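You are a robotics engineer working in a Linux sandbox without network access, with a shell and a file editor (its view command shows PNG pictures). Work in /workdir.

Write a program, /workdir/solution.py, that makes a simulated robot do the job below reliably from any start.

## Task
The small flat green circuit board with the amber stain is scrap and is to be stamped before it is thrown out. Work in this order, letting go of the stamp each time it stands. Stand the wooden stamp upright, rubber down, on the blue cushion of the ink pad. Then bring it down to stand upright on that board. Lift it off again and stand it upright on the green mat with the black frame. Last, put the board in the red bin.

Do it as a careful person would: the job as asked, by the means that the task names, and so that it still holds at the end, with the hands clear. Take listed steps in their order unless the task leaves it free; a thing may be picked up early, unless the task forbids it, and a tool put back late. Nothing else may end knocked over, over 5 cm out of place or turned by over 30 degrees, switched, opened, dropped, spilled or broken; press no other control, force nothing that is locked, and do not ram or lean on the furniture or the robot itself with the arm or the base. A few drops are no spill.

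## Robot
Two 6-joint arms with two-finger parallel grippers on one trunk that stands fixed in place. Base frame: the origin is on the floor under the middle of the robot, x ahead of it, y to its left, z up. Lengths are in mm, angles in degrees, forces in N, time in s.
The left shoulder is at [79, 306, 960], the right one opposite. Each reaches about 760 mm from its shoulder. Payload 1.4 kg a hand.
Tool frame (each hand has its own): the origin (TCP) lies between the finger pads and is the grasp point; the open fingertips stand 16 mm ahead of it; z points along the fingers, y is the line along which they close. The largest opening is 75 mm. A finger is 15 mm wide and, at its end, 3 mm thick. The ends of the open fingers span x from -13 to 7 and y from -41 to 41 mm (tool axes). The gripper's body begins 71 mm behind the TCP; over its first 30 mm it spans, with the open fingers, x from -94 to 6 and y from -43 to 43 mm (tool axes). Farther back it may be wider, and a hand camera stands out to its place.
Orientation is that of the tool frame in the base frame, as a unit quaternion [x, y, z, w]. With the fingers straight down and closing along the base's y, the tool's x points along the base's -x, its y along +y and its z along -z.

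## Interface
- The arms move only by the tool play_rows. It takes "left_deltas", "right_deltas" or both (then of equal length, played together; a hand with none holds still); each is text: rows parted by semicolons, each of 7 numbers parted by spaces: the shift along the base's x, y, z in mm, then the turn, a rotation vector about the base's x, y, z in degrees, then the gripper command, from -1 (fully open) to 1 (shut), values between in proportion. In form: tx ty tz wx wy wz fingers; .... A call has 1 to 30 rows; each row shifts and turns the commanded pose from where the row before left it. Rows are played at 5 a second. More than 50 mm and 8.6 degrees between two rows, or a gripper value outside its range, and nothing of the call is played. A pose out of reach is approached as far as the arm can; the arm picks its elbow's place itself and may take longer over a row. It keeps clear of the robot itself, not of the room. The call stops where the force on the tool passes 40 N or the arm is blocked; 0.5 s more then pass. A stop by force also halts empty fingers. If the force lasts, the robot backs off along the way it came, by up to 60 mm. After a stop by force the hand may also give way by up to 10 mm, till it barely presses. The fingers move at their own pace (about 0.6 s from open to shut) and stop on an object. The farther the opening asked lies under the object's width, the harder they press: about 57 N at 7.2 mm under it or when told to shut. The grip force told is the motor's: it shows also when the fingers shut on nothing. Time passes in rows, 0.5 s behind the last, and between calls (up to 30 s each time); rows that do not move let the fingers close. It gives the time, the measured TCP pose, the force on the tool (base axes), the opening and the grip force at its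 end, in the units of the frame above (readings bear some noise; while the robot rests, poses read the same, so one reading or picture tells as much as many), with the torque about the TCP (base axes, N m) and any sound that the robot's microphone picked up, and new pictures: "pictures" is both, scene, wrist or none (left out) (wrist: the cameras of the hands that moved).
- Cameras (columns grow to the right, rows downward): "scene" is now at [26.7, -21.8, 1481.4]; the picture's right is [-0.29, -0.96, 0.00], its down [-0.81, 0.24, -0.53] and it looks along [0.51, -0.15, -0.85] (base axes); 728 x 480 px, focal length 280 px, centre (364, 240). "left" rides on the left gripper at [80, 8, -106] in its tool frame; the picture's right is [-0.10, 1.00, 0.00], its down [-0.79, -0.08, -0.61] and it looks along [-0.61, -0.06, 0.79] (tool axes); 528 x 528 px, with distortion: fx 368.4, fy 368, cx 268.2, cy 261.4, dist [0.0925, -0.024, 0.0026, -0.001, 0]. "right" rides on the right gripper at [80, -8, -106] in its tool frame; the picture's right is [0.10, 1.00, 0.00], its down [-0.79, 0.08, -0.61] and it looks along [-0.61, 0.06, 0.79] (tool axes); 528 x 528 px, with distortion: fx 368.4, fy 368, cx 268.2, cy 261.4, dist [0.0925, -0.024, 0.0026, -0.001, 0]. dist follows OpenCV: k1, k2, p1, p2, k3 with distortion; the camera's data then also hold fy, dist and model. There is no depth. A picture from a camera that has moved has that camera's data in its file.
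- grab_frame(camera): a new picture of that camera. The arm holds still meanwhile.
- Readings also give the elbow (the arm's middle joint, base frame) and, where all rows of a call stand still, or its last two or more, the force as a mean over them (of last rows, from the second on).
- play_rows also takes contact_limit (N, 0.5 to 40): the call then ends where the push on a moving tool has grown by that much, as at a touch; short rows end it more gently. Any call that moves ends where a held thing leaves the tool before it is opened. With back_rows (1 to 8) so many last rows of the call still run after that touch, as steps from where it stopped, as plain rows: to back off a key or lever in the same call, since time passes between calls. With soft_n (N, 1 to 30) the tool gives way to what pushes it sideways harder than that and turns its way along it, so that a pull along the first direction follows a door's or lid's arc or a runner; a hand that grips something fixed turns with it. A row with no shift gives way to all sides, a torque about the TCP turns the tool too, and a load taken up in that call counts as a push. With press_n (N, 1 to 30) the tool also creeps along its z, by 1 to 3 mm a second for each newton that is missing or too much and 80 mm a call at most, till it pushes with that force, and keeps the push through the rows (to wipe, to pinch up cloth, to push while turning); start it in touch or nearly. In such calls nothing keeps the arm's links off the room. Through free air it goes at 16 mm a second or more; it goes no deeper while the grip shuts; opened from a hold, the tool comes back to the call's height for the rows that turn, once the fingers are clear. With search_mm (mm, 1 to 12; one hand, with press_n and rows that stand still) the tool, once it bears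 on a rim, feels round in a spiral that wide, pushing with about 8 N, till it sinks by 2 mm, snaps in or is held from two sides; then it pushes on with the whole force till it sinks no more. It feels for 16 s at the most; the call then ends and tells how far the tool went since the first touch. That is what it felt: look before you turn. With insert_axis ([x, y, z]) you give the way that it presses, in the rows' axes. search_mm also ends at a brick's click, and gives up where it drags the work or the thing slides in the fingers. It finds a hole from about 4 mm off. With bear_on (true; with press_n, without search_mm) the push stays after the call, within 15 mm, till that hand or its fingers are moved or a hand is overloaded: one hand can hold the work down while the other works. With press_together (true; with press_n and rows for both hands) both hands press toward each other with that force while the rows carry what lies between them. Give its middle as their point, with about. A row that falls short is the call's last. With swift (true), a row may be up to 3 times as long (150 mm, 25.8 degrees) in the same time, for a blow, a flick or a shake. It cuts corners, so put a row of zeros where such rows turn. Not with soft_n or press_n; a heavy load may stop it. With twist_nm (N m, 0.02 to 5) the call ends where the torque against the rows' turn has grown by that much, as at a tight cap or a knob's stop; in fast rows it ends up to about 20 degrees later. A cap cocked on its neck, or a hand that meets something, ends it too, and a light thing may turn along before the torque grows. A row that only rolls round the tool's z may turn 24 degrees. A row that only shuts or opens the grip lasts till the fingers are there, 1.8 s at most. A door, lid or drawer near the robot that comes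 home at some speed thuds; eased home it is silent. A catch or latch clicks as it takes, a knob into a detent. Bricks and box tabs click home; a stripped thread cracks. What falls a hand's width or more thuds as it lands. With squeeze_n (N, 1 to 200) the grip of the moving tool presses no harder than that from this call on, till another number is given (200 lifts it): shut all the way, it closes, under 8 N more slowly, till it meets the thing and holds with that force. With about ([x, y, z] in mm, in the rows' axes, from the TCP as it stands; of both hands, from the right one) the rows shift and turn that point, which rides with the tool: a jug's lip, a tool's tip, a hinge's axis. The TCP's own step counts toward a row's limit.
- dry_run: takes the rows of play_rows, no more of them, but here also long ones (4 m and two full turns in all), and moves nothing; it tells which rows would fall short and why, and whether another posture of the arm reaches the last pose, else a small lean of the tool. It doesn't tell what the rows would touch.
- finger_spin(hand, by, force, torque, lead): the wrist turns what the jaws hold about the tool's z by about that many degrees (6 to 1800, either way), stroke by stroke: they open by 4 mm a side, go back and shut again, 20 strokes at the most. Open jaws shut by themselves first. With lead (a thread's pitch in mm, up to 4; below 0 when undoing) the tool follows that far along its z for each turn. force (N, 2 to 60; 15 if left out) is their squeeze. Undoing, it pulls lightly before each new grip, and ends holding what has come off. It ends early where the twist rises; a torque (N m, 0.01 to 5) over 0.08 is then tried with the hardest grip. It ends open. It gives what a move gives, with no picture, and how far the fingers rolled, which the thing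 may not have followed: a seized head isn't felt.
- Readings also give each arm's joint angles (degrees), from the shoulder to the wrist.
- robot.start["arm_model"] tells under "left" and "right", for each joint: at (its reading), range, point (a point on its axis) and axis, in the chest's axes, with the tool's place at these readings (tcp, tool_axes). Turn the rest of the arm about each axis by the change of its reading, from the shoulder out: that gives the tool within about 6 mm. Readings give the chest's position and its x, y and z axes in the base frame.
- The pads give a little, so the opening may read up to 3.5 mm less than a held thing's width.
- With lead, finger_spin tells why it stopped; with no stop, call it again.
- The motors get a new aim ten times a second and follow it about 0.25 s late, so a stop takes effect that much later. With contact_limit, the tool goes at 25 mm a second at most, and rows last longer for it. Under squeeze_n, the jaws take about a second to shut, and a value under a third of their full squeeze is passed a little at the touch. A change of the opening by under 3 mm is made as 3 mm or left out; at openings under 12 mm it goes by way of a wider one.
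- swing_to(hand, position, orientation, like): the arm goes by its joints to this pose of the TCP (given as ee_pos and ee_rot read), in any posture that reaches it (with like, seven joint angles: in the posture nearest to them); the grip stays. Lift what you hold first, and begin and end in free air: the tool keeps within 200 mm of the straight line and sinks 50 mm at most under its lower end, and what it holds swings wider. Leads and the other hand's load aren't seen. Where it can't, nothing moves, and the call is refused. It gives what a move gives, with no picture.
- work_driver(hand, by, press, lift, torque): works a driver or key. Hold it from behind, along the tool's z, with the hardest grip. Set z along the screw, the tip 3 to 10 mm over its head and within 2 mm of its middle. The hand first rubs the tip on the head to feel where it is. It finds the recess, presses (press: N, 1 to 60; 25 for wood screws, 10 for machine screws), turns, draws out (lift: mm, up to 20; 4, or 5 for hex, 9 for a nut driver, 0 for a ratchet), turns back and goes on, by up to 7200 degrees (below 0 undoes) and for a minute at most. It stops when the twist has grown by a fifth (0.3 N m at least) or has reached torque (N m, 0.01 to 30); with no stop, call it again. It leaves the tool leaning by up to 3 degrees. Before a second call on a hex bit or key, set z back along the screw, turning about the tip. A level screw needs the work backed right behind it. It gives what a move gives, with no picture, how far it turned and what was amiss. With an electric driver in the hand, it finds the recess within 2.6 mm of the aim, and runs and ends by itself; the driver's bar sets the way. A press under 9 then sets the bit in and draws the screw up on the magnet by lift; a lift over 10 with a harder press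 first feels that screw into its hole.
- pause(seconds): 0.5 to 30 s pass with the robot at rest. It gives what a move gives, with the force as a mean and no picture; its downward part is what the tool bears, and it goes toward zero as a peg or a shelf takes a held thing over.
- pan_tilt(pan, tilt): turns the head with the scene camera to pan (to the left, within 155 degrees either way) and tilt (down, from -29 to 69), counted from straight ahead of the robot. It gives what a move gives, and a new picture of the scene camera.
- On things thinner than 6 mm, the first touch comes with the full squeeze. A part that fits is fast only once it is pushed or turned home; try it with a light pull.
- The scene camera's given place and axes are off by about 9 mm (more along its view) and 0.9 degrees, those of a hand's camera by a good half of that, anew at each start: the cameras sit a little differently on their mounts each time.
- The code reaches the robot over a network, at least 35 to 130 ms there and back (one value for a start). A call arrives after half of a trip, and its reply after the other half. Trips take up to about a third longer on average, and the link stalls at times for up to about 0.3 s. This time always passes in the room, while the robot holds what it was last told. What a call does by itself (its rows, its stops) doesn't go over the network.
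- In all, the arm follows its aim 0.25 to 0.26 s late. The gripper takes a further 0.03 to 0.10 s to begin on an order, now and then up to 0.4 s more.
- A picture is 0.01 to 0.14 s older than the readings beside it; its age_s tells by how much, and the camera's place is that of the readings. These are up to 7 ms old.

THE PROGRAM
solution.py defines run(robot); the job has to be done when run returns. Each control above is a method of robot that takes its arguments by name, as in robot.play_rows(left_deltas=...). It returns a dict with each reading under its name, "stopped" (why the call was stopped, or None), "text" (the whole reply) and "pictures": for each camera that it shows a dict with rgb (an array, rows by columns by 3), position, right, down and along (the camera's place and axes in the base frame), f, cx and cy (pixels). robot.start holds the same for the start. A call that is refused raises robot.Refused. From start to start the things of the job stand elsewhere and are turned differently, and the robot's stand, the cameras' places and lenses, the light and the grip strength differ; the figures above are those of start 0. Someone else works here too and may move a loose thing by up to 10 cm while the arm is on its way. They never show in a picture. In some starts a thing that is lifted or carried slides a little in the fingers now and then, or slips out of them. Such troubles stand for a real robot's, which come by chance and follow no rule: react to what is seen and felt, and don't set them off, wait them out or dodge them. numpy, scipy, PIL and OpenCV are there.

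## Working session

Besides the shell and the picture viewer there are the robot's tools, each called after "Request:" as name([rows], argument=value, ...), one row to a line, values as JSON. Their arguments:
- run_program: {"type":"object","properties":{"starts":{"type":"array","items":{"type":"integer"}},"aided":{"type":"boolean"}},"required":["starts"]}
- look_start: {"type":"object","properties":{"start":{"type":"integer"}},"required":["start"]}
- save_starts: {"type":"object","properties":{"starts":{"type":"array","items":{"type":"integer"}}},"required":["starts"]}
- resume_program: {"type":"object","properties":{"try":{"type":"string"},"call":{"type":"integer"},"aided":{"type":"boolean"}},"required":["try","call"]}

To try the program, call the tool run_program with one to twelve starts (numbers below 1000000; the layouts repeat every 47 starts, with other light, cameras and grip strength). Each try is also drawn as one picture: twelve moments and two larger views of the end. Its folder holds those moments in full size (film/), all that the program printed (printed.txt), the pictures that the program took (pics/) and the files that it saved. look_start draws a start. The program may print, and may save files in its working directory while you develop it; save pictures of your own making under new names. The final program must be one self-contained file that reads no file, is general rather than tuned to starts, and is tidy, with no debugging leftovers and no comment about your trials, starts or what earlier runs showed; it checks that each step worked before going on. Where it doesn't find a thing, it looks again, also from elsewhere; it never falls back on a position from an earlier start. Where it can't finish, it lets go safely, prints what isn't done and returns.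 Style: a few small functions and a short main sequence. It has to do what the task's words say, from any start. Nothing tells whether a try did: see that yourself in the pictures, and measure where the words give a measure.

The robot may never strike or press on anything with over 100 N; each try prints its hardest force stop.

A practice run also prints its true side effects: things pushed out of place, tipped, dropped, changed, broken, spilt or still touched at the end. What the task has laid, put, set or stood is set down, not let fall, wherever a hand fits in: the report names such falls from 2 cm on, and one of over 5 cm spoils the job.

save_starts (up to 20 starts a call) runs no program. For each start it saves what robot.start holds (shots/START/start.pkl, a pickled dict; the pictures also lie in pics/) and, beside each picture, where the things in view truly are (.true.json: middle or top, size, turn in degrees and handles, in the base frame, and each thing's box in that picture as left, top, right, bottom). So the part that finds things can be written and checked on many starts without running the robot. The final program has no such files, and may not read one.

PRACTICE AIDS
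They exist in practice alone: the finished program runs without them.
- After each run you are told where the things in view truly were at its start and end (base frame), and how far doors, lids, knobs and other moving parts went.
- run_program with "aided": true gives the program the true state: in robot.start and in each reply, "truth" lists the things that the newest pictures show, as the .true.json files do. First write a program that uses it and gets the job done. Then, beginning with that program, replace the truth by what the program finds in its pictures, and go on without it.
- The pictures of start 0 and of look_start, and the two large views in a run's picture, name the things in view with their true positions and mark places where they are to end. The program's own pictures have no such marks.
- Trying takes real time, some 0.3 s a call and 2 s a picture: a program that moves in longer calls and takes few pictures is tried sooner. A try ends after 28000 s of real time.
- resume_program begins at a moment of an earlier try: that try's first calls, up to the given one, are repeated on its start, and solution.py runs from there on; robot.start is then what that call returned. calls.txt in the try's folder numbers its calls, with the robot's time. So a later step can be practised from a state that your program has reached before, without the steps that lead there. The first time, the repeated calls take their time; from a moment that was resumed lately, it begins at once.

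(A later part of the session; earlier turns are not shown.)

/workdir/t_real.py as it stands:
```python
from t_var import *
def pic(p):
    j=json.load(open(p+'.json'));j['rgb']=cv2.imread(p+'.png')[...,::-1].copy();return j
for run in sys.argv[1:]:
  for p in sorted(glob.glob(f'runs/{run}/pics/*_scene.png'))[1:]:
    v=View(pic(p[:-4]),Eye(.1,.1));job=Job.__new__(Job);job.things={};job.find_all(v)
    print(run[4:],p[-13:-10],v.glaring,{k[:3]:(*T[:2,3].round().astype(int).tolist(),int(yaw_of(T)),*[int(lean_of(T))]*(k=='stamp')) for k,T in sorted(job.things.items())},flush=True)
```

View /tmp/m.png

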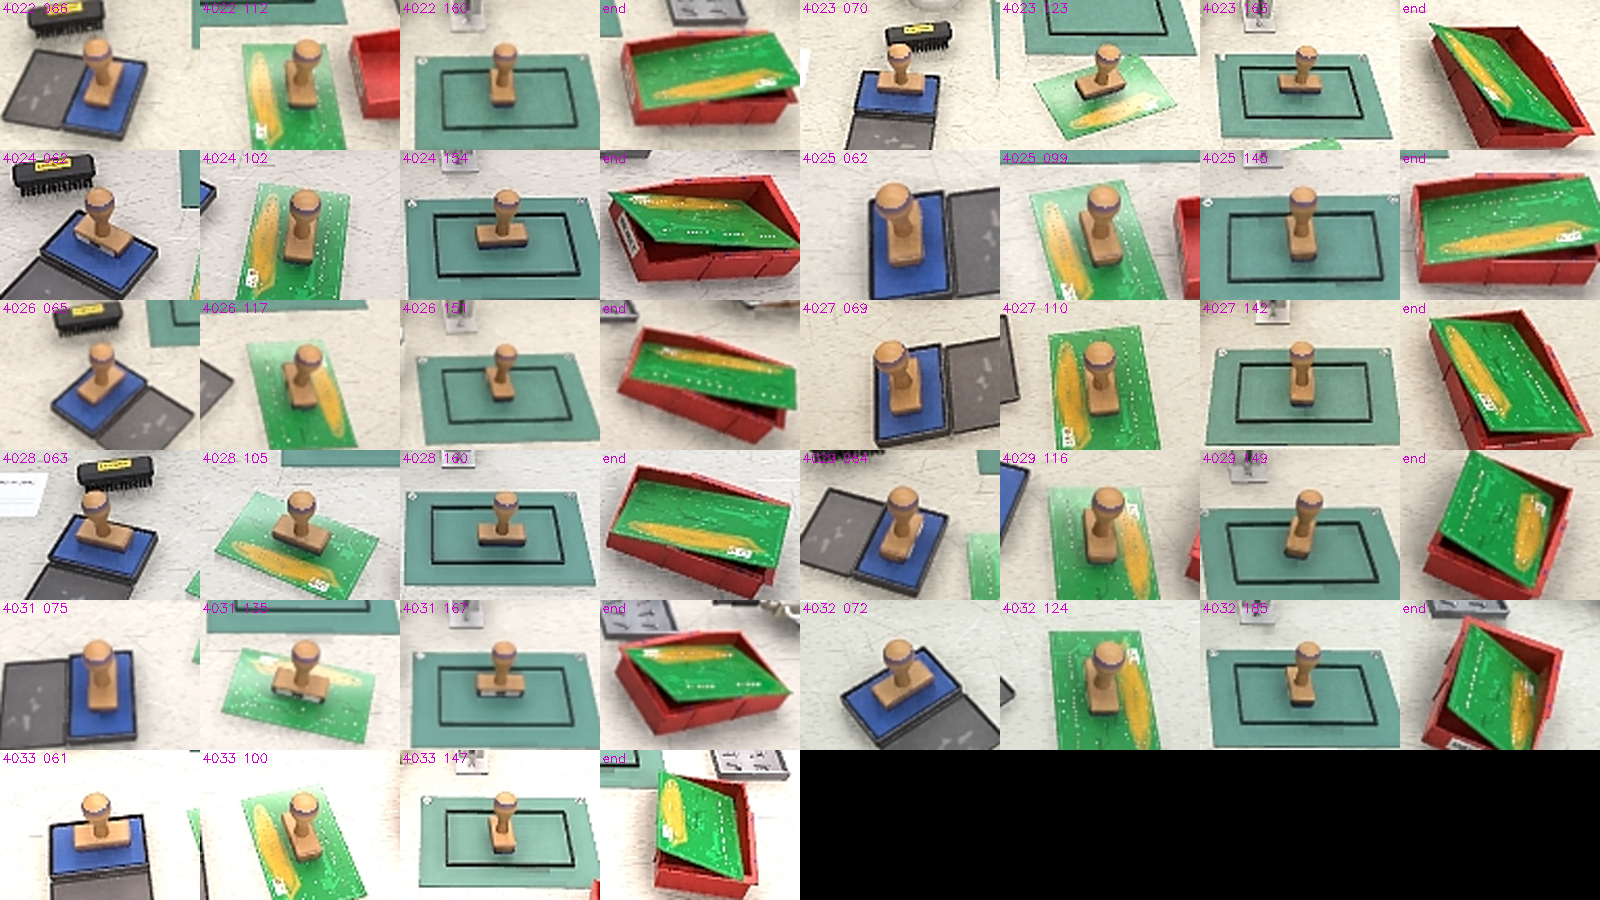

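View /workdir/runs/061_start4023/film.png

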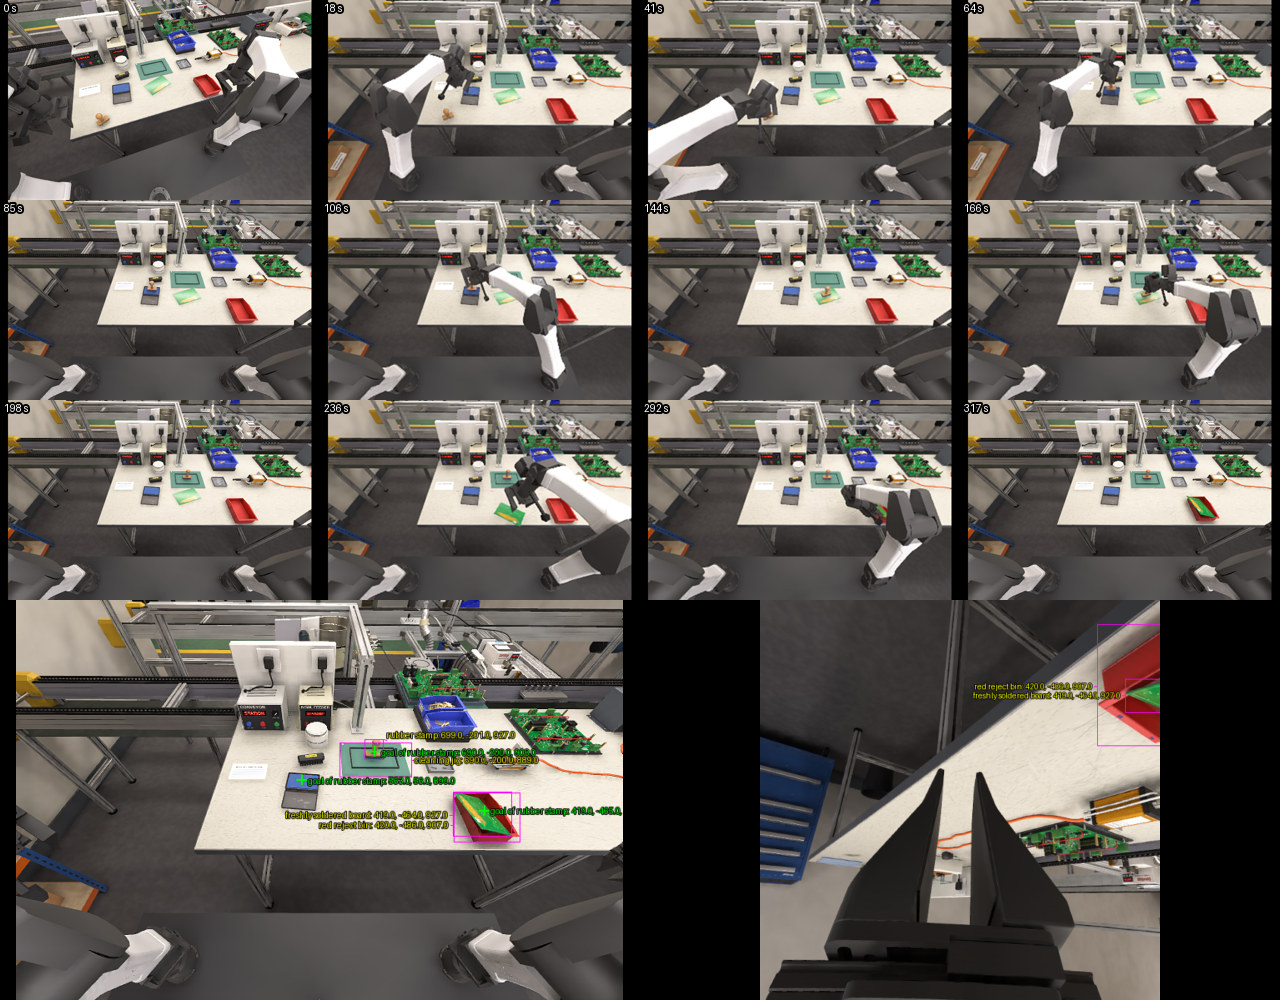

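Request:
run_program(starts=[4035,4036,4038,4039,4040,4041,4042,4043,4045,4046])

```text
start 4035: the program ran to its end; ended at 317 s after 201 calls; force stops 0; side effects: none; picture: runs/062_start4035/film.png
truly, at the start (base frame, mm): rubber stamp middle [453.0, 406.0, 924.0], turned -142.0 degrees; ink pad top [369.0, 273.0, 899.0], turned -98.0 degrees; freshly soldered board middle [400.0, 87.0, 887.0], turned 51.0 degrees; cleaning jig middle [690.0, 100.0, 889.0], turned -90.0 degrees; red reject bin top [406.0, -203.0, 888.0], turned 150.0 degrees; ink pad middle [405.0, 268.0, 893.0], turned -98.0 degrees; red reject bin middle [405.0, -202.0, 907.0], turned 150.0 degrees; antistatic brush middle [640.0, 303.0, 902.0], turned -80.0 degrees; amber standoff driver middle [673.0, -370.0, 913.0], turned -180.0 degrees; route card middle [620.0, 550.0, 886.0], turned -90.0 degrees; driver spindle middle [655.0, -255.0, 916.0], slid to -0.0 (shut 0.0, open 8.0); hexagon socket middle [655.0, -231.0, 916.0], turned to 0.0 degrees (shut 0.0, open 360.0); grey screw dish middle [660.0, -130.0, 892.0], turned -90.0 degrees
truly, at the end (base frame, mm): rubber stamp middle [686.0, 99.0, 927.0], turned -98.0 degrees; ink pad top [369.0, 273.0, 899.0], turned -99.0 degrees; freshly soldered board middle [405.0, -206.0, 924.0], turned -32.0 degrees; cleaning jig middle [690.0, 100.0, 889.0], turned -90.0 degrees; ink pad middle [405.0, 268.0, 893.0], turned -99.0 degrees; red reject bin middle [404.0, -210.0, 907.0], turned 148.0 degrees
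truly, parts that move: driver spindle slides from 0 (shut) to 8 (open) mm: -0 at the start, -0 to -0 on the way, -0 at the end; hexagon socket turns from 0 (shut) to 360 (open) degrees: 0 at the start, 0 to 0 on the way, 0 at the end; conveyor main switch turns from -45 (shut) to 45 (open) degrees: 45 at the start, 45 to 45 on the way, 45 at the end; bowl feeder switch turns from -12 (shut) to 12 (open) degrees: -12 at the start, -12 to -12 on the way, -12 at the end; green send button slides from 0 (shut) to 4 (open) mm: -0 at the start, -0 to -0 on the way, -0 at the end; feed rate dial turns from -45 (shut) to 45 (open) degrees: -45 at the start, -45 to -45 on the way, -45 at the end; red stop button slides from 0 (shut) to 4 (open) mm: -0 at the start, -0 to -0 on the way, -0 at the end; blue return button slides from 0 (shut) to 4 (open) mm: -0 at the start, -0 to -0 on the way, -0 at the end
Done.

start 4036: the program ran to its end; ended at 313 s after 213 calls; force stops 0; side effects: none; picture: runs/062_start4036/film.png
truly, at the start (base frame, mm): rubber stamp middle [389.0, 230.0, 924.0], turned -98.0 degrees; ink pad top [424.0, 42.0, 899.0], turned 20.0 degrees; freshly soldered board middle [512.0, -122.0, 887.0], turned -7.0 degrees; cleaning jig middle [690.0, -200.0, 889.0], turned -90.0 degrees; red reject bin top [422.0, -318.0, 888.0], turned 128.0 degrees; red reject bin middle [421.0, -317.0, 907.0], turned 128.0 degrees; ink pad middle [412.0, 76.0, 893.0], turned 20.0 degrees; route card middle [620.0, 250.0, 886.0], turned -90.0 degrees; antistatic brush middle [640.0, 119.0, 902.0], turned -80.0 degrees; steel screw middle [637.0, -409.0, 891.0], turned -53.0 degrees; hexagon socket middle [655.0, -531.0, 916.0], turned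 to 0.0 degrees (shut 0.0, open 360.0); driver spindle middle [655.0, -555.0, 916.0], slid to -0.0 (shut 0.0, open 8.0); steel screw middle [658.0, -409.0, 891.0], turned -29.0 degrees; grey screw dish middle [660.0, -430.0, 892.0], turned -90.0 degrees
truly, at the end (base frame, mm): rubber stamp middle [700.0, -197.0, 927.0], turned -178.0 degrees; ink pad top [425.0, 42.0, 899.0], turned 20.0 degrees; freshly soldered board middle [433.0, -317.0, 924.0], turned -51.0 degrees; cleaning jig middle [690.0, -200.0, 889.0], turned -90.0 degrees; red reject bin middle [437.0, -316.0, 907.0], turned 129.0 degrees
truly, parts that move: hexagon socket turns from 0 (shut) to 360 (open) degrees: 0 at the start, 0 to 0 on the way, 0 at the end; driver spindle slides from 0 (shut) to 8 (open) mm: -0 at the start, -0 to -0 on the way, -0 at the end; feed rate dial turns from -45 (shut) to 45 (open) degrees: -45 at the start, -45 to -45 on the way, -45 at the end; bowl feeder switch turns from -12 (shut) to 12 (open) degrees: -12 at the start, -12 to -12 on the way, -12 at the end; conveyor main switch turns from -45 (shut) to 45 (open) degrees: 45 at the start, 45 to 45 on the way, 45 at the end; green send button slides from 0 (shut) to 4 (open) mm: -0 at the start, -0 to -0 on the way, -0 at the end
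Done.

start 4038: the program ran to its end; ended at 286 s after 191 calls; force stops 0; side effects: none; picture: runs/062_start4038/film.png
truly, at the start (base frame, mm): rubber stamp middle [408.0, 245.0, 924.0], turned -105.0 degrees; ink pad top [445.0, 21.0, 899.0], turned -45.0 degrees; freshly soldered board middle [485.0, -177.0, 887.0], turned -1.0 degrees; cleaning jig middle [740.0, -250.0, 889.0], turned -90.0 degrees; red reject bin middle [541.0, -414.0, 907.0], turned -59.0 degrees; route card middle [670.0, 200.0, 886.0], turned -90.0 degrees; ink pad middle [470.0, 47.0, 893.0], turned -45.0 degrees; grey screw dish middle [710.0, -480.0, 892.0], turned -90.0 degrees
truly, at the end (base frame, mm): rubber stamp middle [754.0, -252.0, 927.0], turned 10.0 degrees; ink pad top [445.0, 21.0, 899.0], turned -45.0 degrees; freshly soldered board middle [537.0, -408.0, 923.0], turned -61.0 degrees; cleaning jig middle [740.0, -250.0, 889.0], turned -90.0 degrees; red reject bin top [540.0, -417.0, 888.0], turned -60.0 degrees; red reject bin middle [541.0, -418.0, 907.0], turned -60.0 degrees
truly, parts that move: feed rate dial turns from -45 (shut) to 45 (open) degrees: -45 at the start, -45 to -45 on the way, -45 at the end; hexagon socket turns from 0 (shut) to 360 (open) degrees: 0 at the start, 0 to 0 on the way, 0 at the end; bowl feeder switch turns from -12 (shut) to 12 (open) degrees: -12 at the start, -12 to -12 on the way, -12 at the end; driver spindle slides from 0 (shut) to 8 (open) mm: -0 at the start, -0 to -0 on the way, -0 at the end
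Done.

start 4039: the program ran to its end; ended at 318 s after 200 calls; force stops 0; side effects: none; picture: runs/062_start4039/film.png
truly, at the start (base frame, mm): rubber stamp middle [375.0, 556.0, 924.0], turned -31.0 degrees; ink pad top [426.0, 227.0, 899.0], turned -33.0 degrees; freshly soldered board middle [433.0, 52.0, 887.0], turned 53.0 degrees; cleaning jig middle [690.0, 100.0, 889.0], turned -90.0 degrees; red reject bin top [393.0, -142.0, 888.0], turned -83.0 degrees; red reject bin middle [393.0, -143.0, 907.0], turned -83.0 degrees; amber standoff driver middle [673.0, -370.0, 913.0], turned -180.0 degrees; route card middle [620.0, 550.0, 886.0], turned -90.0 degrees; driver spindle middle [655.0, -255.0, 916.0], slid to -0.0 (shut 0.0, open 8.0); hexagon socket middle [655.0, -231.0, 916.0], turned to 0.0 degrees (shut 0.0, open 360.0); ink pad middle [446.0, 257.0, 893.0], turned -33.0 degrees; antistatic brush middle [581.0, 330.0, 902.0], turned -80.0 degrees; grey screw dish middle [660.0, -130.0, 892.0], turned -90.0 degrees
truly, at the end (base frame, mm): rubber stamp middle [689.0, 97.0, 927.0], turned -90.0 degrees; ink pad top [426.0, 227.0, 899.0], turned -33.0 degrees; freshly soldered board middle [402.0, -144.0, 924.0], turned 97.0 degrees; cleaning jig middle [690.0, 100.0, 889.0], turned -90.0 degrees; red reject bin top [405.0, -140.0, 888.0], turned -82.0 degrees; ink pad middle [446.0, 257.0, 893.0], turned -33.0 degrees
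truly, parts that move: driver spindle slides from 0 (shut) to 8 (open) mm: -0 at the start, -0 to -0 on the way, -0 at the end; hexagon socket turns from 0 (shut) to 360 (open) degrees: 0 at the start, 0 to 0 on the way, 0 at the end; feed rate dial turns from -45 (shut) to 45 (open) degrees: -45 at the start, -45 to -45 on the way, -45 at the end; bowl feeder switch turns from -12 (shut) to 12 (open) degrees: -12 at the start, -12 to -12 on the way, -12 at the end
Done.

start 4040: the program ran to its end; ended at 438 s after 244 calls; force stops 0; side effects: none; picture: runs/062_start4040/film.png
truly, at the start (base frame, mm): rubber stamp middle [452.0, 480.0, 924.0], turned -111.0 degrees; ink pad top [553.0, 487.0, 899.0], turned 178.0 degrees; freshly soldered board middle [494.0, 99.0, 887.0], turned 113.0 degrees; cleaning jig middle [790.0, 100.0, 889.0], turned -90.0 degrees; red reject bin top [530.0, -144.0, 888.0], turned 79.0 degrees; red reject bin middle [530.0, -143.0, 907.0], turned 79.0 degrees; ink pad middle [552.0, 451.0, 893.0], turned 178.0 degrees
truly, at the end (base frame, mm): rubber stamp middle [766.0, 134.0, 927.0], turned 94.0 degrees; ink pad top [553.0, 487.0, 899.0], turned 178.0 degrees; freshly soldered board middle [531.0, -139.0, 924.0], turned 79.0 degrees; cleaning jig middle [790.0, 100.0, 889.0], turned -90.0 degrees; ink pad middle [552.0, 451.0, 893.0], turned 178.0 degrees
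truly, parts that move: conveyor main switch turns from -45 (shut) to 45 (open) degrees: 45 at the start, 45 to 45 on the way, 45 at the end; green send button slides from 0 (shut) to 4 (open) mm: -0 at the start, -0 to -0 on the way, -0 at the end; red stop button slides from 0 (shut) to 4 (open) mm: -0 at the start, -0 to -0 on the way, -0 at the end; blue return button slides from 0 (shut) to 4 (open) mm: -0 at the start, -0 to -0 on the way, -0 at the end; bowl feeder switch turns from -12 (shut) to 12 (open) degrees: -12 at the start, -12 to -12 on the way, -12 at the end; feed rate dial turns from -45 (shut) to 45 (open) degrees: -45 at the start, -45 to -45 on the way, -45 at the end; hexagon socket turns from 0 (shut) to 360 (open) degrees: 0 at the start, 0 to 0 on the way, 0 at the end; driver spindle slides from 0 (shut) to 8 (open) mm: -0 at the start, -0 to -0 on the way, -0 at the end
Setback: the board is not where it was.
Done.

start 4041: the program ran to its end; ended at 387 s after 239 calls; force stops 0; side effects: none; picture: runs/062_start4041/film.png
truly, at the start (base frame, mm): rubber stamp middle [499.0, 314.0, 924.0], turned -17.0 degrees; ink pad top [579.0, 75.0, 899.0], turned -3.0 degrees; freshly soldered board middle [580.0, -124.0, 887.0], turned 128.0 degrees; cleaning jig middle [740.0, -50.0, 889.0], turned -90.0 degrees; red reject bin middle [483.0, -387.0, 907.0], turned 161.0 degrees; ink pad middle [581.0, 111.0, 893.0], turned -3.0 degrees; route card middle [670.0, 400.0, 886.0], turned -90.0 degrees; grey screw dish middle [710.0, -280.0, 892.0], turned -90.0 degrees; hexagon socket middle [705.0, -381.0, 916.0], turned to 0.0 degrees (shut 0.0, open 360.0); driver spindle middle [705.0, -405.0, 916.0], slid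 to -0.0 (shut 0.0, open 8.0); antistatic brush middle [690.0, 135.0, 902.0], turned -80.0 degrees
truly, at the end (base frame, mm): rubber stamp middle [732.0, -54.0, 927.0], turned -89.0 degrees; ink pad top [579.0, 75.0, 899.0], turned -3.0 degrees; freshly soldered board middle [490.0, -393.0, 925.0], turned 160.0 degrees; cleaning jig middle [740.0, -50.0, 889.0], turned -90.0 degrees; red reject bin middle [493.0, -387.0, 907.0], turned 163.0 degrees
truly, parts that move: hexagon socket turns from 0 (shut) to 360 (open) degrees: 0 at the start, 0 to 0 on the way, 0 at the end; driver spindle slides from 0 (shut) to 8 (open) mm: -0 at the start, -0 to -0 on the way, -0 at the end; feed rate dial turns from -45 (shut) to 45 (open) degrees: -45 at the start, -45 to -45 on the way, -45 at the end; bowl feeder switch turns from -12 (shut) to 12 (open) degrees: -12 at the start, -12 to -12 on the way, -12 at the end; conveyor main switch turns from -45 (shut) to 45 (open) degrees: 45 at the start, 45 to 45 on the way, 45 at the end; green send button slides from 0 (shut) to 4 (open) mm: -0 at the start, -0 to -0 on the way, -0 at the end; red stop button slides from 0 (shut) to 4 (open) mm: -0 at the start, -0 to -0 on the way, -0 at the end; blue return button slides from 0 (shut) to 4 (open) mm: -0 at the start, -0 to -0 on the way, -0 at the end
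Done.

start 4042: the program ran to its end; ended at 337 s after 231 calls; force stops 0; side effects: none; picture: runs/062_start4042/film.png
truly, at the start (base frame, mm): rubber stamp middle [509.0, 148.0, 924.0], turned -29.0 degrees; ink pad top [441.0, 44.0, 899.0], turned -103.0 degrees; freshly soldered board middle [457.0, -162.0, 887.0], turned 110.0 degrees; cleaning jig middle [690.0, -200.0, 889.0], turned -90.0 degrees; red reject bin middle [434.0, -469.0, 907.0], turned 87.0 degrees; route card middle [620.0, 250.0, 886.0], turned -90.0 degrees; grey screw dish middle [660.0, -430.0, 892.0], turned -90.0 degrees; ink pad middle [476.0, 36.0, 893.0], turned -103.0 degrees; hexagon socket middle [655.0, -531.0, 916.0], turned to 0.0 degrees (shut 0.0, open 360.0); driver spindle middle [655.0, -555.0, 916.0], slid to -0.0 (shut 0.0, open 8.0); antistatic brush middle [597.0, 30.0, 902.0], turned -80.0 degrees
truly, at the end (base frame, mm): rubber stamp middle [693.0, -199.0, 927.0], turned -87.0 degrees; ink pad top [441.0, 44.0, 899.0], turned -103.0 degrees; freshly soldered board middle [437.0, -494.0, 924.0], turned 86.0 degrees; cleaning jig middle [690.0, -200.0, 889.0], turned -90.0 degrees; red reject bin middle [442.0, -495.0, 907.0], turned 87.0 degrees
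truly, parts that move: hexagon socket turns from 0 (shut) to 360 (open) degrees: 0 at the start, 0 to 0 on the way, 0 at the end; driver spindle slides from 0 (shut) to 8 (open) mm: -0 at the start, -0 to -0 on the way, -0 at the end; conveyor main switch turns from -45 (shut) to 45 (open) degrees: 45 at the start, 45 to 45 on the way, 45 at the end; bowl feeder switch turns from -12 (shut) to 12 (open) degrees: -12 at the start, -12 to -12 on the way, -12 at the end; green send button slides from 0 (shut) to 4 (open) mm: -0 at the start, -0 to -0 on the way, -0 at the end; red stop button slides from 0 (shut) to 4 (open) mm: -0 at the start, -0 to -0 on the way, -0 at the end; feed rate dial turns from -45 (shut) to 45 (open) degrees: -45 at the start, -45 to -45 on the way, -45 at the end; blue return button slides from 0 (shut) to 4 (open) mm: -0 at the start, -0 to -0 on the way, -0 at the end
Done.

start 4043: the program ran to its end; ended at 341 s after 211 calls; force stops 0; side effects: none; picture: runs/062_start4043/film.png
truly, at the start (base frame, mm): rubber stamp middle [488.0, 361.0, 924.0], turned 64.0 degrees; ink pad top [493.0, 203.0, 899.0], turned 160.0 degrees; freshly soldered board middle [464.0, -64.0, 887.0], turned 136.0 degrees; cleaning jig middle [690.0, -100.0, 889.0], turned -90.0 degrees; red reject bin top [414.0, -255.0, 888.0], turned -150.0 degrees; red reject bin middle [413.0, -256.0, 907.0], turned -150.0 degrees; ink pad middle [481.0, 169.0, 893.0], turned 160.0 degrees; route card middle [620.0, 350.0, 886.0], turned -90.0 degrees; driver spindle middle [655.0, -455.0, 916.0], slid to -0.0 (shut 0.0, open 8.0); hexagon socket middle [655.0, -431.0, 916.0], turned to 0.0 degrees (shut 0.0, open 360.0); steel screw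 middle [636.0, -345.0, 891.0], turned -41.0 degrees
truly, at the end (base frame, mm): rubber stamp middle [689.0, -99.0, 927.0], turned -83.0 degrees; ink pad top [494.0, 203.0, 899.0], turned 160.0 degrees; freshly soldered board middle [422.0, -252.0, 923.0], turned 28.0 degrees; cleaning jig middle [690.0, -100.0, 889.0], turned -90.0 degrees; red reject bin top [414.0, -257.0, 888.0], turned -152.0 degrees; red reject bin middle [413.0, -258.0, 907.0], turned -152.0 degrees
truly, parts that move: driver spindle slides from 0 (shut) to 8 (open) mm: -0 at the start, -0 to -0 on the way, -0 at the end; hexagon socket turns from 0 (shut) to 360 (open) degrees: 0 at the start, 0 to 0 on the way, 0 at the end; conveyor main switch turns from -45 (shut) to 45 (open) degrees: 45 at the start, 45 to 45 on the way, 45 at the end; green send button slides from 0 (shut) to 4 (open) mm: -0 at the start, -0 to -0 on the way, -0 at the end; bowl feeder switch turns from -12 (shut) to 12 (open) degrees: -12 at the start, -12 to -12 on the way, -12 at the end; red stop button slides from 0 (shut) to 4 (open) mm: -0 at the start, -0 to -0 on the way, -0 at the end; feed rate dial turns from -45 (shut) to 45 (open) degrees: -45 at the start, -45 to -45 on the way, -45 at the end; blue return button slides from 0 (shut) to 4 (open) mm: -0 at the start, -0 to -0 on the way, -0 at the end
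Done.

start 4045: the program ran to its end; ended at 374 s after 245 calls; force stops 0; side effects: none; picture: runs/062_start4045/film.png
truly, at the start (base frame, mm): rubber stamp middle [487.0, 275.0, 924.0], turned -106.0 degrees; ink pad top [408.0, 70.0, 899.0], turned -111.0 degrees; freshly soldered board middle [540.0, -124.0, 887.0], turned 73.0 degrees; cleaning jig middle [690.0, -200.0, 889.0], turned -90.0 degrees; red reject bin top [481.0, -442.0, 888.0], turned 2.0 degrees; red reject bin middle [482.0, -442.0, 907.0], turned 2.0 degrees; route card middle [620.0, 250.0, 886.0], turned -90.0 degrees; grey screw dish middle [660.0, -430.0, 892.0], turned -90.0 degrees; hexagon socket middle [655.0, -531.0, 916.0], turned to 0.0 degrees (shut 0.0, open 360.0); driver spindle middle [655.0, -555.0, 916.0], slid to -0.0 (shut 0.0, open 8.0); ink pad middle [442.0, 57.0, 893.0], turned -111.0 degrees
truly, at the end (base frame, mm): rubber stamp middle [696.0, -200.0, 927.0], turned -87.0 degrees; ink pad top [408.0, 70.0, 899.0], turned -111.0 degrees; freshly soldered board middle [475.0, -445.0, 923.0], turned 0.0 degrees; cleaning jig middle [690.0, -200.0, 889.0], turned -90.0 degrees; red reject bin top [486.0, -447.0, 888.0], turned 2.0 degrees; red reject bin middle [488.0, -447.0, 907.0], turned 2.0 degrees
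truly, parts that move: hexagon socket turns from 0 (shut) to 360 (open) degrees: 0 at the start, 0 to 0 on the way, 0 at the end; driver spindle slides from 0 (shut) to 8 (open) mm: -0 at the start, -0 to -0 on the way, -0 at the end; blue return button slides from 0 (shut) to 4 (open) mm: -0 at the start, -0 to -0 on the way, -0 at the end; red stop button slides from 0 (shut) to 4 (open) mm: -0 at the start, -0 to -0 on the way, -0 at the end; conveyor main switch turns from -45 (shut) to 45 (open) degrees: 45 at the start, 45 to 45 on the way, 45 at the end; green send button slides from 0 (shut) to 4 (open) mm: -0 at the start, -0 to -0 on the way, -0 at the end; bowl feeder switch turns from -12 (shut) to 12 (open) degrees: -12 at the start, -12 to -12 on the way, -12 at the end; feed rate dial turns from -45 (shut) to 45 (open) degrees: -45 at the start, -45 to -45 on the way, -45 at the end
Setback: the board is not where it was.
Done.

start 4046: the program ran to its end; ended at 319 s after 215 calls; force stops 0; side effects: none; picture: runs/062_start4046/film.png
truly, at the start (base frame, mm): rubber stamp middle [450.0, 231.0, 924.0], turned -145.0 degrees; ink pad top [503.0, 40.0, 899.0], turned 7.0 degrees; freshly soldered board middle [512.0, -178.0, 887.0], turned 177.0 degrees; cleaning jig middle [690.0, -200.0, 889.0], turned -90.0 degrees; red reject bin middle [465.0, -480.0, 907.0], turned -62.0 degrees; route card middle [620.0, 250.0, 886.0], turned -90.0 degrees; ink pad middle [498.0, 76.0, 893.0], turned 7.0 degrees; grey screw dish middle [660.0, -430.0, 892.0], turned -90.0 degrees; hexagon socket middle [655.0, -531.0, 916.0], turned to 0.0 degrees (shut 0.0, open 360.0); driver spindle middle [655.0, -555.0, 916.0], slid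 to -0.0 (shut 0.0, open 8.0); antistatic brush middle [640.0, 73.0, 902.0], turned -80.0 degrees
truly, at the end (base frame, mm): rubber stamp middle [703.0, -193.0, 927.0], turned 90.0 degrees; ink pad top [503.0, 40.0, 899.0], turned 7.0 degrees; freshly soldered board middle [462.0, -472.0, 923.0], turned 116.0 degrees; cleaning jig middle [690.0, -200.0, 889.0], turned -90.0 degrees; red reject bin top [464.0, -482.0, 888.0], turned -63.0 degrees; red reject bin middle [465.0, -483.0, 907.0], turned -63.0 degrees
truly, parts that move: hexagon socket turns from 0 (shut) to 360 (open) degrees: 0 at the start, 0 to 0 on the way, 0 at the end; driver spindle slides from 0 (shut) to 8 (open) mm: -0 at the start, -0 to -0 on the way, -0 at the end; conveyor main switch turns from -45 (shut) to 45 (open) degrees: 45 at the start, 45 to 45 on the way, 45 at the end; bowl feeder switch turns from -12 (shut) to 12 (open) degrees: -12 at the start, -12 to -12 on the way, -12 at the end; green send button slides from 0 (shut) to 4 (open) mm: -0 at the start, -0 to -0 on the way, -0 at the end; feed rate dial turns from -45 (shut) to 45 (open) degrees: -45 at the start, -45 to -45 on the way, -45 at the end; red stop button slides from 0 (shut) to 4 (open) mm: -0 at the start, -0 to -0 on the way, -0 at the end; blue return button slides from 0 (shut) to 4 (open) mm: -0 at the start, -0 to -0 on the way, -0 at the end
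Done.
```

```bash
cd /workdir && ls runs/061_start4032/pics | sed -n '1,400p' | grep png | tr '\n' ' ' | cut -c1-1500; echo; ls runs/059_start4004/pics | grep png | tr '\n' ' ' | cut -c1-1500; echo; cat src/d_stamp.py
```

```text
000_left.png 000_right.png 000_scene.png 007_scene.png 011_left.png 014_left.png 018_left.png 022_scene.png 023_scene.png 027_left.png 029_left.png 033_left.png 036_left.png 045_left.png 049_left.png 052_left.png 055_left.png 072_scene.png 073_scene.png 077_right.png 080_right.png 084_right.png 087_right.png 089_right.png 095_right.png 099_right.png 102_right.png 105_right.png 109_right.png 124_scene.png 125_scene.png 130_right.png 132_right.png 135_right.png 145_scene.png 148_right.png 150_right.png 154_right.png 157_right.png 160_right.png 168_right.png 185_scene.png 186_scene.png 187_scene.png 190_right.png 193_right.png 201_right.png 214_right.png 217_right.png 220_right.png 223_scene.png 229_scene.png 232_right.png 235_right.png 253_scene.png 254_scene.png 

000_left.png 000_right.png 000_scene.png 007_scene.png 011_left.png 014_left.png 018_left.png 022_scene.png 023_scene.png 027_left.png 029_left.png 033_left.png 037_left.png 041_left.png 044_left.png 047_left.png 061_scene.png 062_scene.png 066_right.png 069_right.png 073_right.png 076_right.png 079_right.png 084_right.png 090_right.png 094_right.png 097_right.png 100_right.png 105_right.png 118_scene.png 119_scene.png 122_right.png 128_scene.png 131_right.png 134_right.png 137_right.png 141_right.png 146_right.png 151_right.png 158_right.png 169_scene.png 170_scene.png 171_scene.png 174_right.png 177_right.png 183_right.png 195_right.png 200_right.png 211_right.png 214_right.png 217_right.png 219_scene.png 225_scene.png 228_right.png 231_right.png 250_scene.png 251_scene.png 

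# ---------------------------------------------------------------- the stamp

BACK_OFF = shift(z=-80)
LIFT = shift(z=24)


def spare(name, places):
    """How far the rubber stays inside a thing's surface, for stamp poses in that thing's frame."""
    return (SURFACES[name][:2] - abs(apply(places, RUBBER)[..., :2])).min((-1, -2))


def places_on(name):
    """Upright poses of the stamp in a thing's frame, and the risk of missing its surface with each."""
    length, width, height = SURFACES[name]
    x, y, yaw = grid((-0.4, 0, 0.4), (-0.5, -0.25, 0, 0.25, 0.5), range(0, 360, 10))
    places = shift(x * length, y * width, height) @ turn(z=yaw)
    room = spare(name, places)
    return places[room > 7], (risk(room, 9) + np.hypot(x, y) / 4)[room > 7]


def reach_risk(arm, ground, tools):
    """The risk of reaching the stamp with these tool poses: coming in along the fingers, and lifting it."""
    ease = np.min([arm.ease(T) for T in (tools, tools @ BACK_OFF, LIFT @ tools)], 0)
    room = np.min([ground.clearance(tools @ shift(z=back), GRIPPER) for back in (0, -40, -80)], 0)
    return risk(ease, 4) + risk(room, 8)


def plan_stamp(job, name):
    """The arm, and the grip on the knob, with which the stamp is best taken and stood on the target."""
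    ground, stamp, target = job.ground, job.things['stamp'], job.things[name]
    ground.stamp = None
    spin, tilt, shallow = grid(range(0, 360, 15), (*range(0, 71, 5), 73), (0, 1))
    if toppled(stamp):
        spin, tilt, shallow = grid((-97, -90, -83, 83, 90, 97), range(-70, 76, 5), (1,))
    grips = KNOB @ aim(spin, tilt) @ shift(3 - 4 * shallow, 0, 2 - 7 * shallow)
    awkward = abs(tilt) / 400 + 0.15 * shallow + risk(apply(stamp @ grips, GRIPPER)[..., 2].min(-1) - BENCH, 4)
    places, misses = places_on(name)
    misses = misses + abs(wrap(yaw_of(target @ places) - yaw_of(stamp))) / 2000
    best = (8.0, None, None)
    for arm in job.arms:
        taking = reach_risk(arm, ground, stamp @ grips) + job.staleness(stamp @ grips) + awkward
        for i in np.argsort(taking):
            if taking[i] < best[0]:
                cost = taking[i] + (reach_risk(arm, ground, target @ places @ grips[i]) + misses).min()
                best = min(best, (cost, arm, grips[i]), key=lambda plan: plan[0])
    cost, arm, grip = best
    if arm is None:
        raise Trouble(f'no grip takes the stamp to the {name}')
    ground.stamp = stamp
    job.tried.append(stamp @ grip)
    return arm, grip


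def stamp_in_hand(arm, held):
    """The stamp's pose in the tool frame, as the hand's camera shows it: it may have slid since it was gripped."""
    if not 15 < arm.width() < 40:
        arm.way_back = []
        raise Trouble('the stamp is not in the hand')
    seen = track(arm.look(at_load=True), 'stamp', arm.pose() @ held, (3.5, 3.5, 3.5, 7, 7, 9))
    held = held if seen is None else inv(arm.pose()) @ seen
    arm.load = apply(held, np.vstack([RUBBER, box((-30, 30), (-15, 15), (17,)), box((-9, 9), (-9, 9), (62,))]))
    return held


def take_stamp(job, arm, grip):
    """Closes in on the knob by sight, grips it and lifts the stamp. Gives its pose in the tool frame."""
    stamp = job.things['stamp']
    goal, arm.opening = stamp @ grip, OPEN
    arm.travel(goal @ BACK_OFF, job.ground)
    for back, leeway in ((-40, 50), (0, 25), (0, 15), (0, 15)):
        seen = track(arm.look(), 'stamp', stamp, (30, 30, 8, 4, 4, 8))
        if not agree(seen, stamp, leeway, 20):
            raise Trouble('the stamp is not where it was')
        goal, stamp = shift(*(seen @ KNOB - stamp @ KNOB)[:3, 3]) @ goal, seen
        if norm(step(arm.pose(), goal)[:3]) < 2.5:
            break
        (arm.move if back else arm.settle)(goal @ shift(z=back))
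    # The head's camera and the arm disagree about all things much as they do about the stamp.
    disagreement = shift(*(stamp - job.things['stamp'])[:2, 3])
    job.things = {name: disagreement @ T for name, T in job.things.items()}
    held = inv(arm.pose()) @ stamp
    arm.grip(0)
    arm.way_back, job.ground.stamp = [arm.command, arm.command @ BACK_OFF], None
    arm.move(LIFT @ goal, 12)
    return stamp_in_hand(arm, held)


def set_stamp(job, arm, name, held):
    """Brings the stamp over the target, sets it down by feel, lets go and backs off."""
    places, misses = places_on(name)

    def tools(target):
        place = places[(reach_risk(arm, job.ground, target @ places @ inv(held)) + misses).argmin()]
        return shift(z=(35, 20, 0)) @ place @ inv(held)

    for _ in range(3):  # planned anew where the stamp has slid on the way
        if name == 'mat':  # so far out the arm sags, and its camera rides too low to measure anything flat
            _, over, down = shift(z=8) @ job.things[name] @ tools(job.things[name])
            arm.travel(shift(z=15) @ over @ shift(z=-15), job.ground)
        else:
            _, over, down = job.approach(arm, name, tools)
        arm.settle(over)
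        place, before, held = down @ held, held, stamp_in_hand(arm, held)
        if norm(step(before, held)) < 8:
            break
    arm.touch_down(place @ inv(held))
    arm.relax()
    arm.grip(OPEN)
    job.ground.stamp = arm.pose() @ held
    arm.move(arm.pose() @ BACK_OFF)


def stands_on(job, name):
    """Whether the head's camera shows the stamp upright on the named thing."""
    job.survey('stamp', name)
    stamp = job.things['stamp']
    return lean_of(stamp) < 15 and spare(name, inv(job.things[name]) @ stamp) > -3


def stand_stamp(job, name):
    """Takes the stamp from wherever it is and stands it on the named thing."""
    job.survey('stamp', name)
    if name == 'mat' and toppled(job.things['stamp']):  # no grip on a toppled stamp reaches that far
        stand_stamp(job, 'board')
    arm, grip = plan_stamp(job, name)
    if not arm.calibrated:
        job.calibrate(arm)
    set_stamp(job, arm, name, take_stamp(job, arm, grip))
    if not stands_on(job, name):
        raise Trouble(f'the stamp does not stand upright on the {name}')


def leave_stamp(job):
    """Makes sure that the stamp is still on the mat."""
    if not stands_on(job, 'mat'):
        stand_stamp(job, 'mat')
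```

```bash
cd /workdir && export OMP_NUM_THREADS=1 OPENBLAS_NUM_THREADS=1 && python t_check.py 062; cp /tmp/m.png /tmp/m062.png; python t_real.py 062_start4040 2>&1 | cut -c1-160 | tail -10;  python t_real.py 062_start4045 2>&1 | cut -c1-160 | tail -9; python t_m.py 061_start4032 130_right 132_right 135_right 148_right; cp /tmp/m.png /tmp/m1.png; cat t_m.py
```

```text
runs/062_start4035 ['bench', 'cushion 15', 'board 32', 'mat 23'] Done.
runs/062_start4036 ['bench', 'cushion 13', 'board 34', 'mat 13'] Done.
runs/062_start4038 ['bench', 'cushion 13', 'board 29', 'mat 3'] Done.
runs/062_start4039 ['bench', 'cushion 16', 'board 31', 'mat 29'] Done.
runs/062_start4040 ['bench', 'cushion 15', 'board 26', 'mat 8'] Setback: the board is not where it was. | Done.
runs/062_start4041 ['bench', 'cushion 13', 'board 13', 'mat 27'] Done.
runs/062_start4042 ['bench', 'cushion 9', 'board 30', 'mat 36'] Done.
runs/062_start4043 ['bench', 'cushion 13', 'board 34', 'mat 25'] Done.
runs/062_start4045 ['bench', 'cushion 9', 'board 24', 'mat 27'] Setback: the board is not where it was. | Done.
runs/062_start4046 ['bench', 'cushion 16', 'board 32', 'mat 25'] Done.
start4040 106 False {'bin': (528, -134, 79), 'boa': (495, 110, 113), 'cus': (552, 496, 178), 'mat': (787, 111, 89), 'sta': (498, 109, 101, 0)}
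start4040 141 False {'bin': (528, -134, 80), 'boa': (495, 109, 113), 'cus': (552, 496, 178), 'mat': (788, 111, 89), 'sta': (759, 144, 90, 0)}
start4040 142 False {'bin': (528, -134, 79), 'boa': (495, 109, 113), 'cus': (552, 496, 177), 'mat': (788, 111, 89), 'sta': (759, 144, 90, 0)}
start4040 143 False {'bin': (528, -134, 80), 'boa': (495, 109, 113), 'cus': (552, 496, 178), 'mat': (788, 111, 89), 'sta': (759, 144, 90, 0)}
start4040 175 False {'bin': (528, -134, 80), 'boa': (572, 153, 113), 'cus': (552, 496, -1), 'mat': (788, 111, 89), 'sta': (759, 144, 90, 0)}
start4040 176 False {'bin': (528, -134, 79), 'boa': (571, 153, 113), 'cus': (552, 496, -1), 'mat': (788, 111, 89), 'sta': (759, 144, 92, 0)}
start4040 245 False {'bin': (528, -134, 80), 'boa': (450, 151, 130), 'cus': (552, 496, -1), 'mat': (788, 111, 89), 'sta': (760, 144, 90, 0)}
start4040 251 False {'bin': (528, -134, 79), 'cus': (552, 496, -1), 'mat': (788, 111, 89), 'sta': (760, 144, 90, 0)}
start4040 276 False {'bin': (533, -133, 79), 'boa': (564, -134, 77), 'cus': (552, 496, -1), 'mat': (788, 111, 89), 'sta': (759, 144, 89, 0)}
start4040 277 False {'bin': (533, -133, 79), 'boa': (564, -134, 77), 'cus': (552, 496, -1), 'mat': (788, 111, 89), 'sta': (759, 144, 90, 0)}
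start4045 163 False {'bin': (485, -441, 2), 'boa': (546, -117, 72), 'cus': (410, 81, 69), 'mat': (700, -193, 90), 'sta': (707, -194, 95, 0)}
start4045 164 False {'bin': (485, -441, 2), 'boa': (546, -117, 72), 'cus': (410, 81, 69), 'mat': (700, -193, 90), 'sta': (707, -194, 95, 0)}
start4045 165 False {'bin': (485, -441, 2), 'boa': (546, -117, 72), 'cus': (410, 81, 69), 'mat': (700, -193, 90), 'sta': (707, -194, 95, 0)}
start4045 187 False {'bin': (485, -441, 2), 'boa': (472, -104, 72), 'cus': (410, 81, 69), 'mat': (701, -193, 90), 'sta': (707, -194, 95, 0)}
start4045 188 False {'bin': (485, -441, 2), 'boa': (472, -104, 72), 'cus': (410, 81, 69), 'mat': (701, -193, 90), 'sta': (707, -194, 95, 0)}
start4045 244 False {'bin': (485, -441, 2), 'boa': (368, -103, 49), 'cus': (410, 81, 69), 'mat': (701, -193, 90), 'sta': (707, -194, 95, 0)}
start4045 250 False {'bin': (485, -441, 2), 'boa': (430, -130, 45), 'cus': (410, 81, 69), 'mat': (701, -193, 90), 'sta': (707, -194, 95, 0)}
start4045 276 False {'bin': (491, -447, 2), 'cus': (410, 81, 69), 'mat': (701, -193, 90), 'sta': (707, -194, 95, 0)}
start4045 277 False {'bin': (491, -447, 2), 'cus': (410, 81, 69), 'mat': (701, -193, 90), 'sta': (707, -194, 95, 0)}
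import sys,cv2,numpy as np
t=[]
for a in sys.argv[1:]:
    if '_start' in a: d=f'runs/{a}/pics/';continue
    im=cv2.imread(d+a+'.png')
    if 'scene' in a: im=im[130:400,210:560]
    im=cv2.resize(im,(400,400 if 'scene' not in a else 308),interpolation=cv2.INTER_CUBIC);im=np.pad(im,((0,400-len(im)),(0,0),(0,0)))
    cv2.putText(im,d.split('start')[1][:-6]+' '+a,(5,20),0,.6,(0,0,255),2);t.append(im)
while len(t)%4: t.append(t[0]*0)
cv2.imwrite('/tmp/m.png',np.vstack([np.hstack(t[k:k+4]) for k in range(0,len(t),4)]))
```

View /tmp/m062.png

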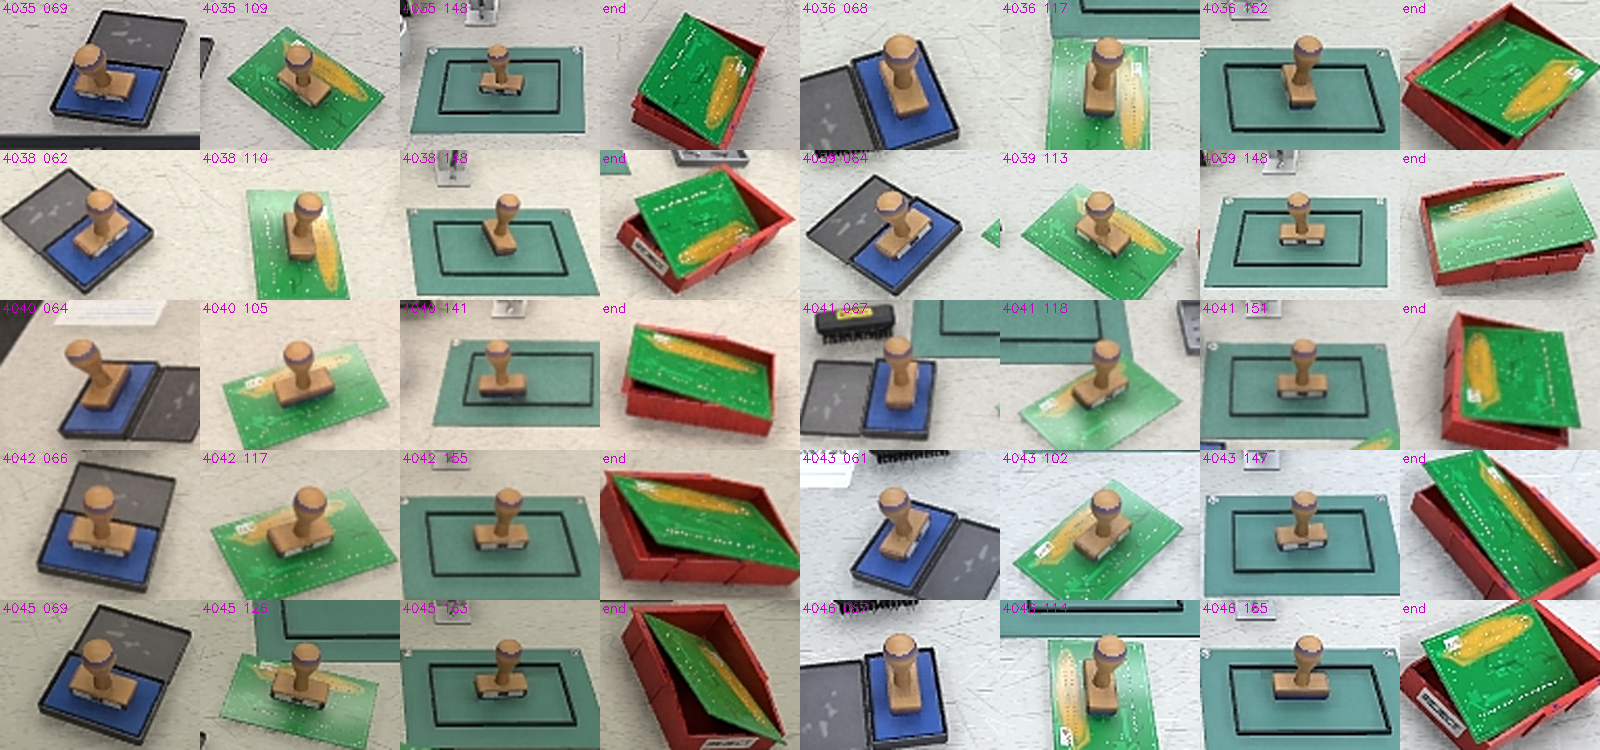

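```bash
cd /workdir && python t_m.py 061_start4032 130_right 132_right 135_right 148_right 059_start4004 122_right 131_right 134_right 137_right; sed -n '124,147p' runs/061_start4032/calls.txt | cut -c1-200; echo; sed -n '118,130p' runs/059_start4004/calls.txt | cut -c1-200; ls runs/061_start4032; cat src/f_run.py
```

```text
124 193.7 s grab_frame
125 195.6 s play_rows
126 195.7 s grab_frame
127 197.6 s play_rows
128 198.5 s play_rows
129 198.6 s grab_frame
130 200.1 s play_rows
131 201.1 s play_rows
132 201.1 s grab_frame
133 203.9 s play_rows
134 205.4 s play_rows
135 205.5 s grab_frame
136 206.3 s dry_run
137 209.4 s play_rows
138 210.6 s play_rows
139 211.6 s play_rows
140 212.5 s play_rows
141 213.5 s play_rows
142 213.5 s grab_frame
143 215.1 s play_rows
144 216.3 s play_rows
145 217.4 s play_rows
146 218.6 s play_rows
147 219.5 s play_rows

118 206.1 s play_rows
119 206.2 s grab_frame
120 207.9 s play_rows
121 210.6 s play_rows
122 212.0 s play_rows
123 212.1 s grab_frame
124 213.0 s dry_run
125 215.6 s play_rows
126 216.8 s play_rows
127 217.8 s play_rows
128 217.9 s grab_frame
129 218.7 s dry_run
130 220.3 s play_rows
calls.txt
film
film.png
pics
printed.txt
solution.py
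# ---------------------------------------------------------------- the job

def attempt(job, action, *args):
    """Tries a step a few times, with empty hands and a new look each time. Tells whether it was done."""
    job.tried = []
    for _ in range(6):
        try:
            action(job, *args)
            return True
        except Exception as trouble:
            print(f'Setback: {trouble}.')
            job.let_go()
    return False


def run(robot):
    job = Job(robot)
    steps = [(f'stand the stamp on the {name}', stand_stamp, name) for name in ('cushion', 'board', 'mat')]
    steps += [('put the board in the bin', bin_board), ('leave the stamp on the mat', leave_stamp)]
    attempt(job, Job.align)
    while steps and attempt(job, *steps[0][1:]):
        steps.pop(0)
    attempt(job, Job.park)
    print('Not done: ' + '; '.join(step[0] for step in steps) + '.' if steps else 'Done.')
```

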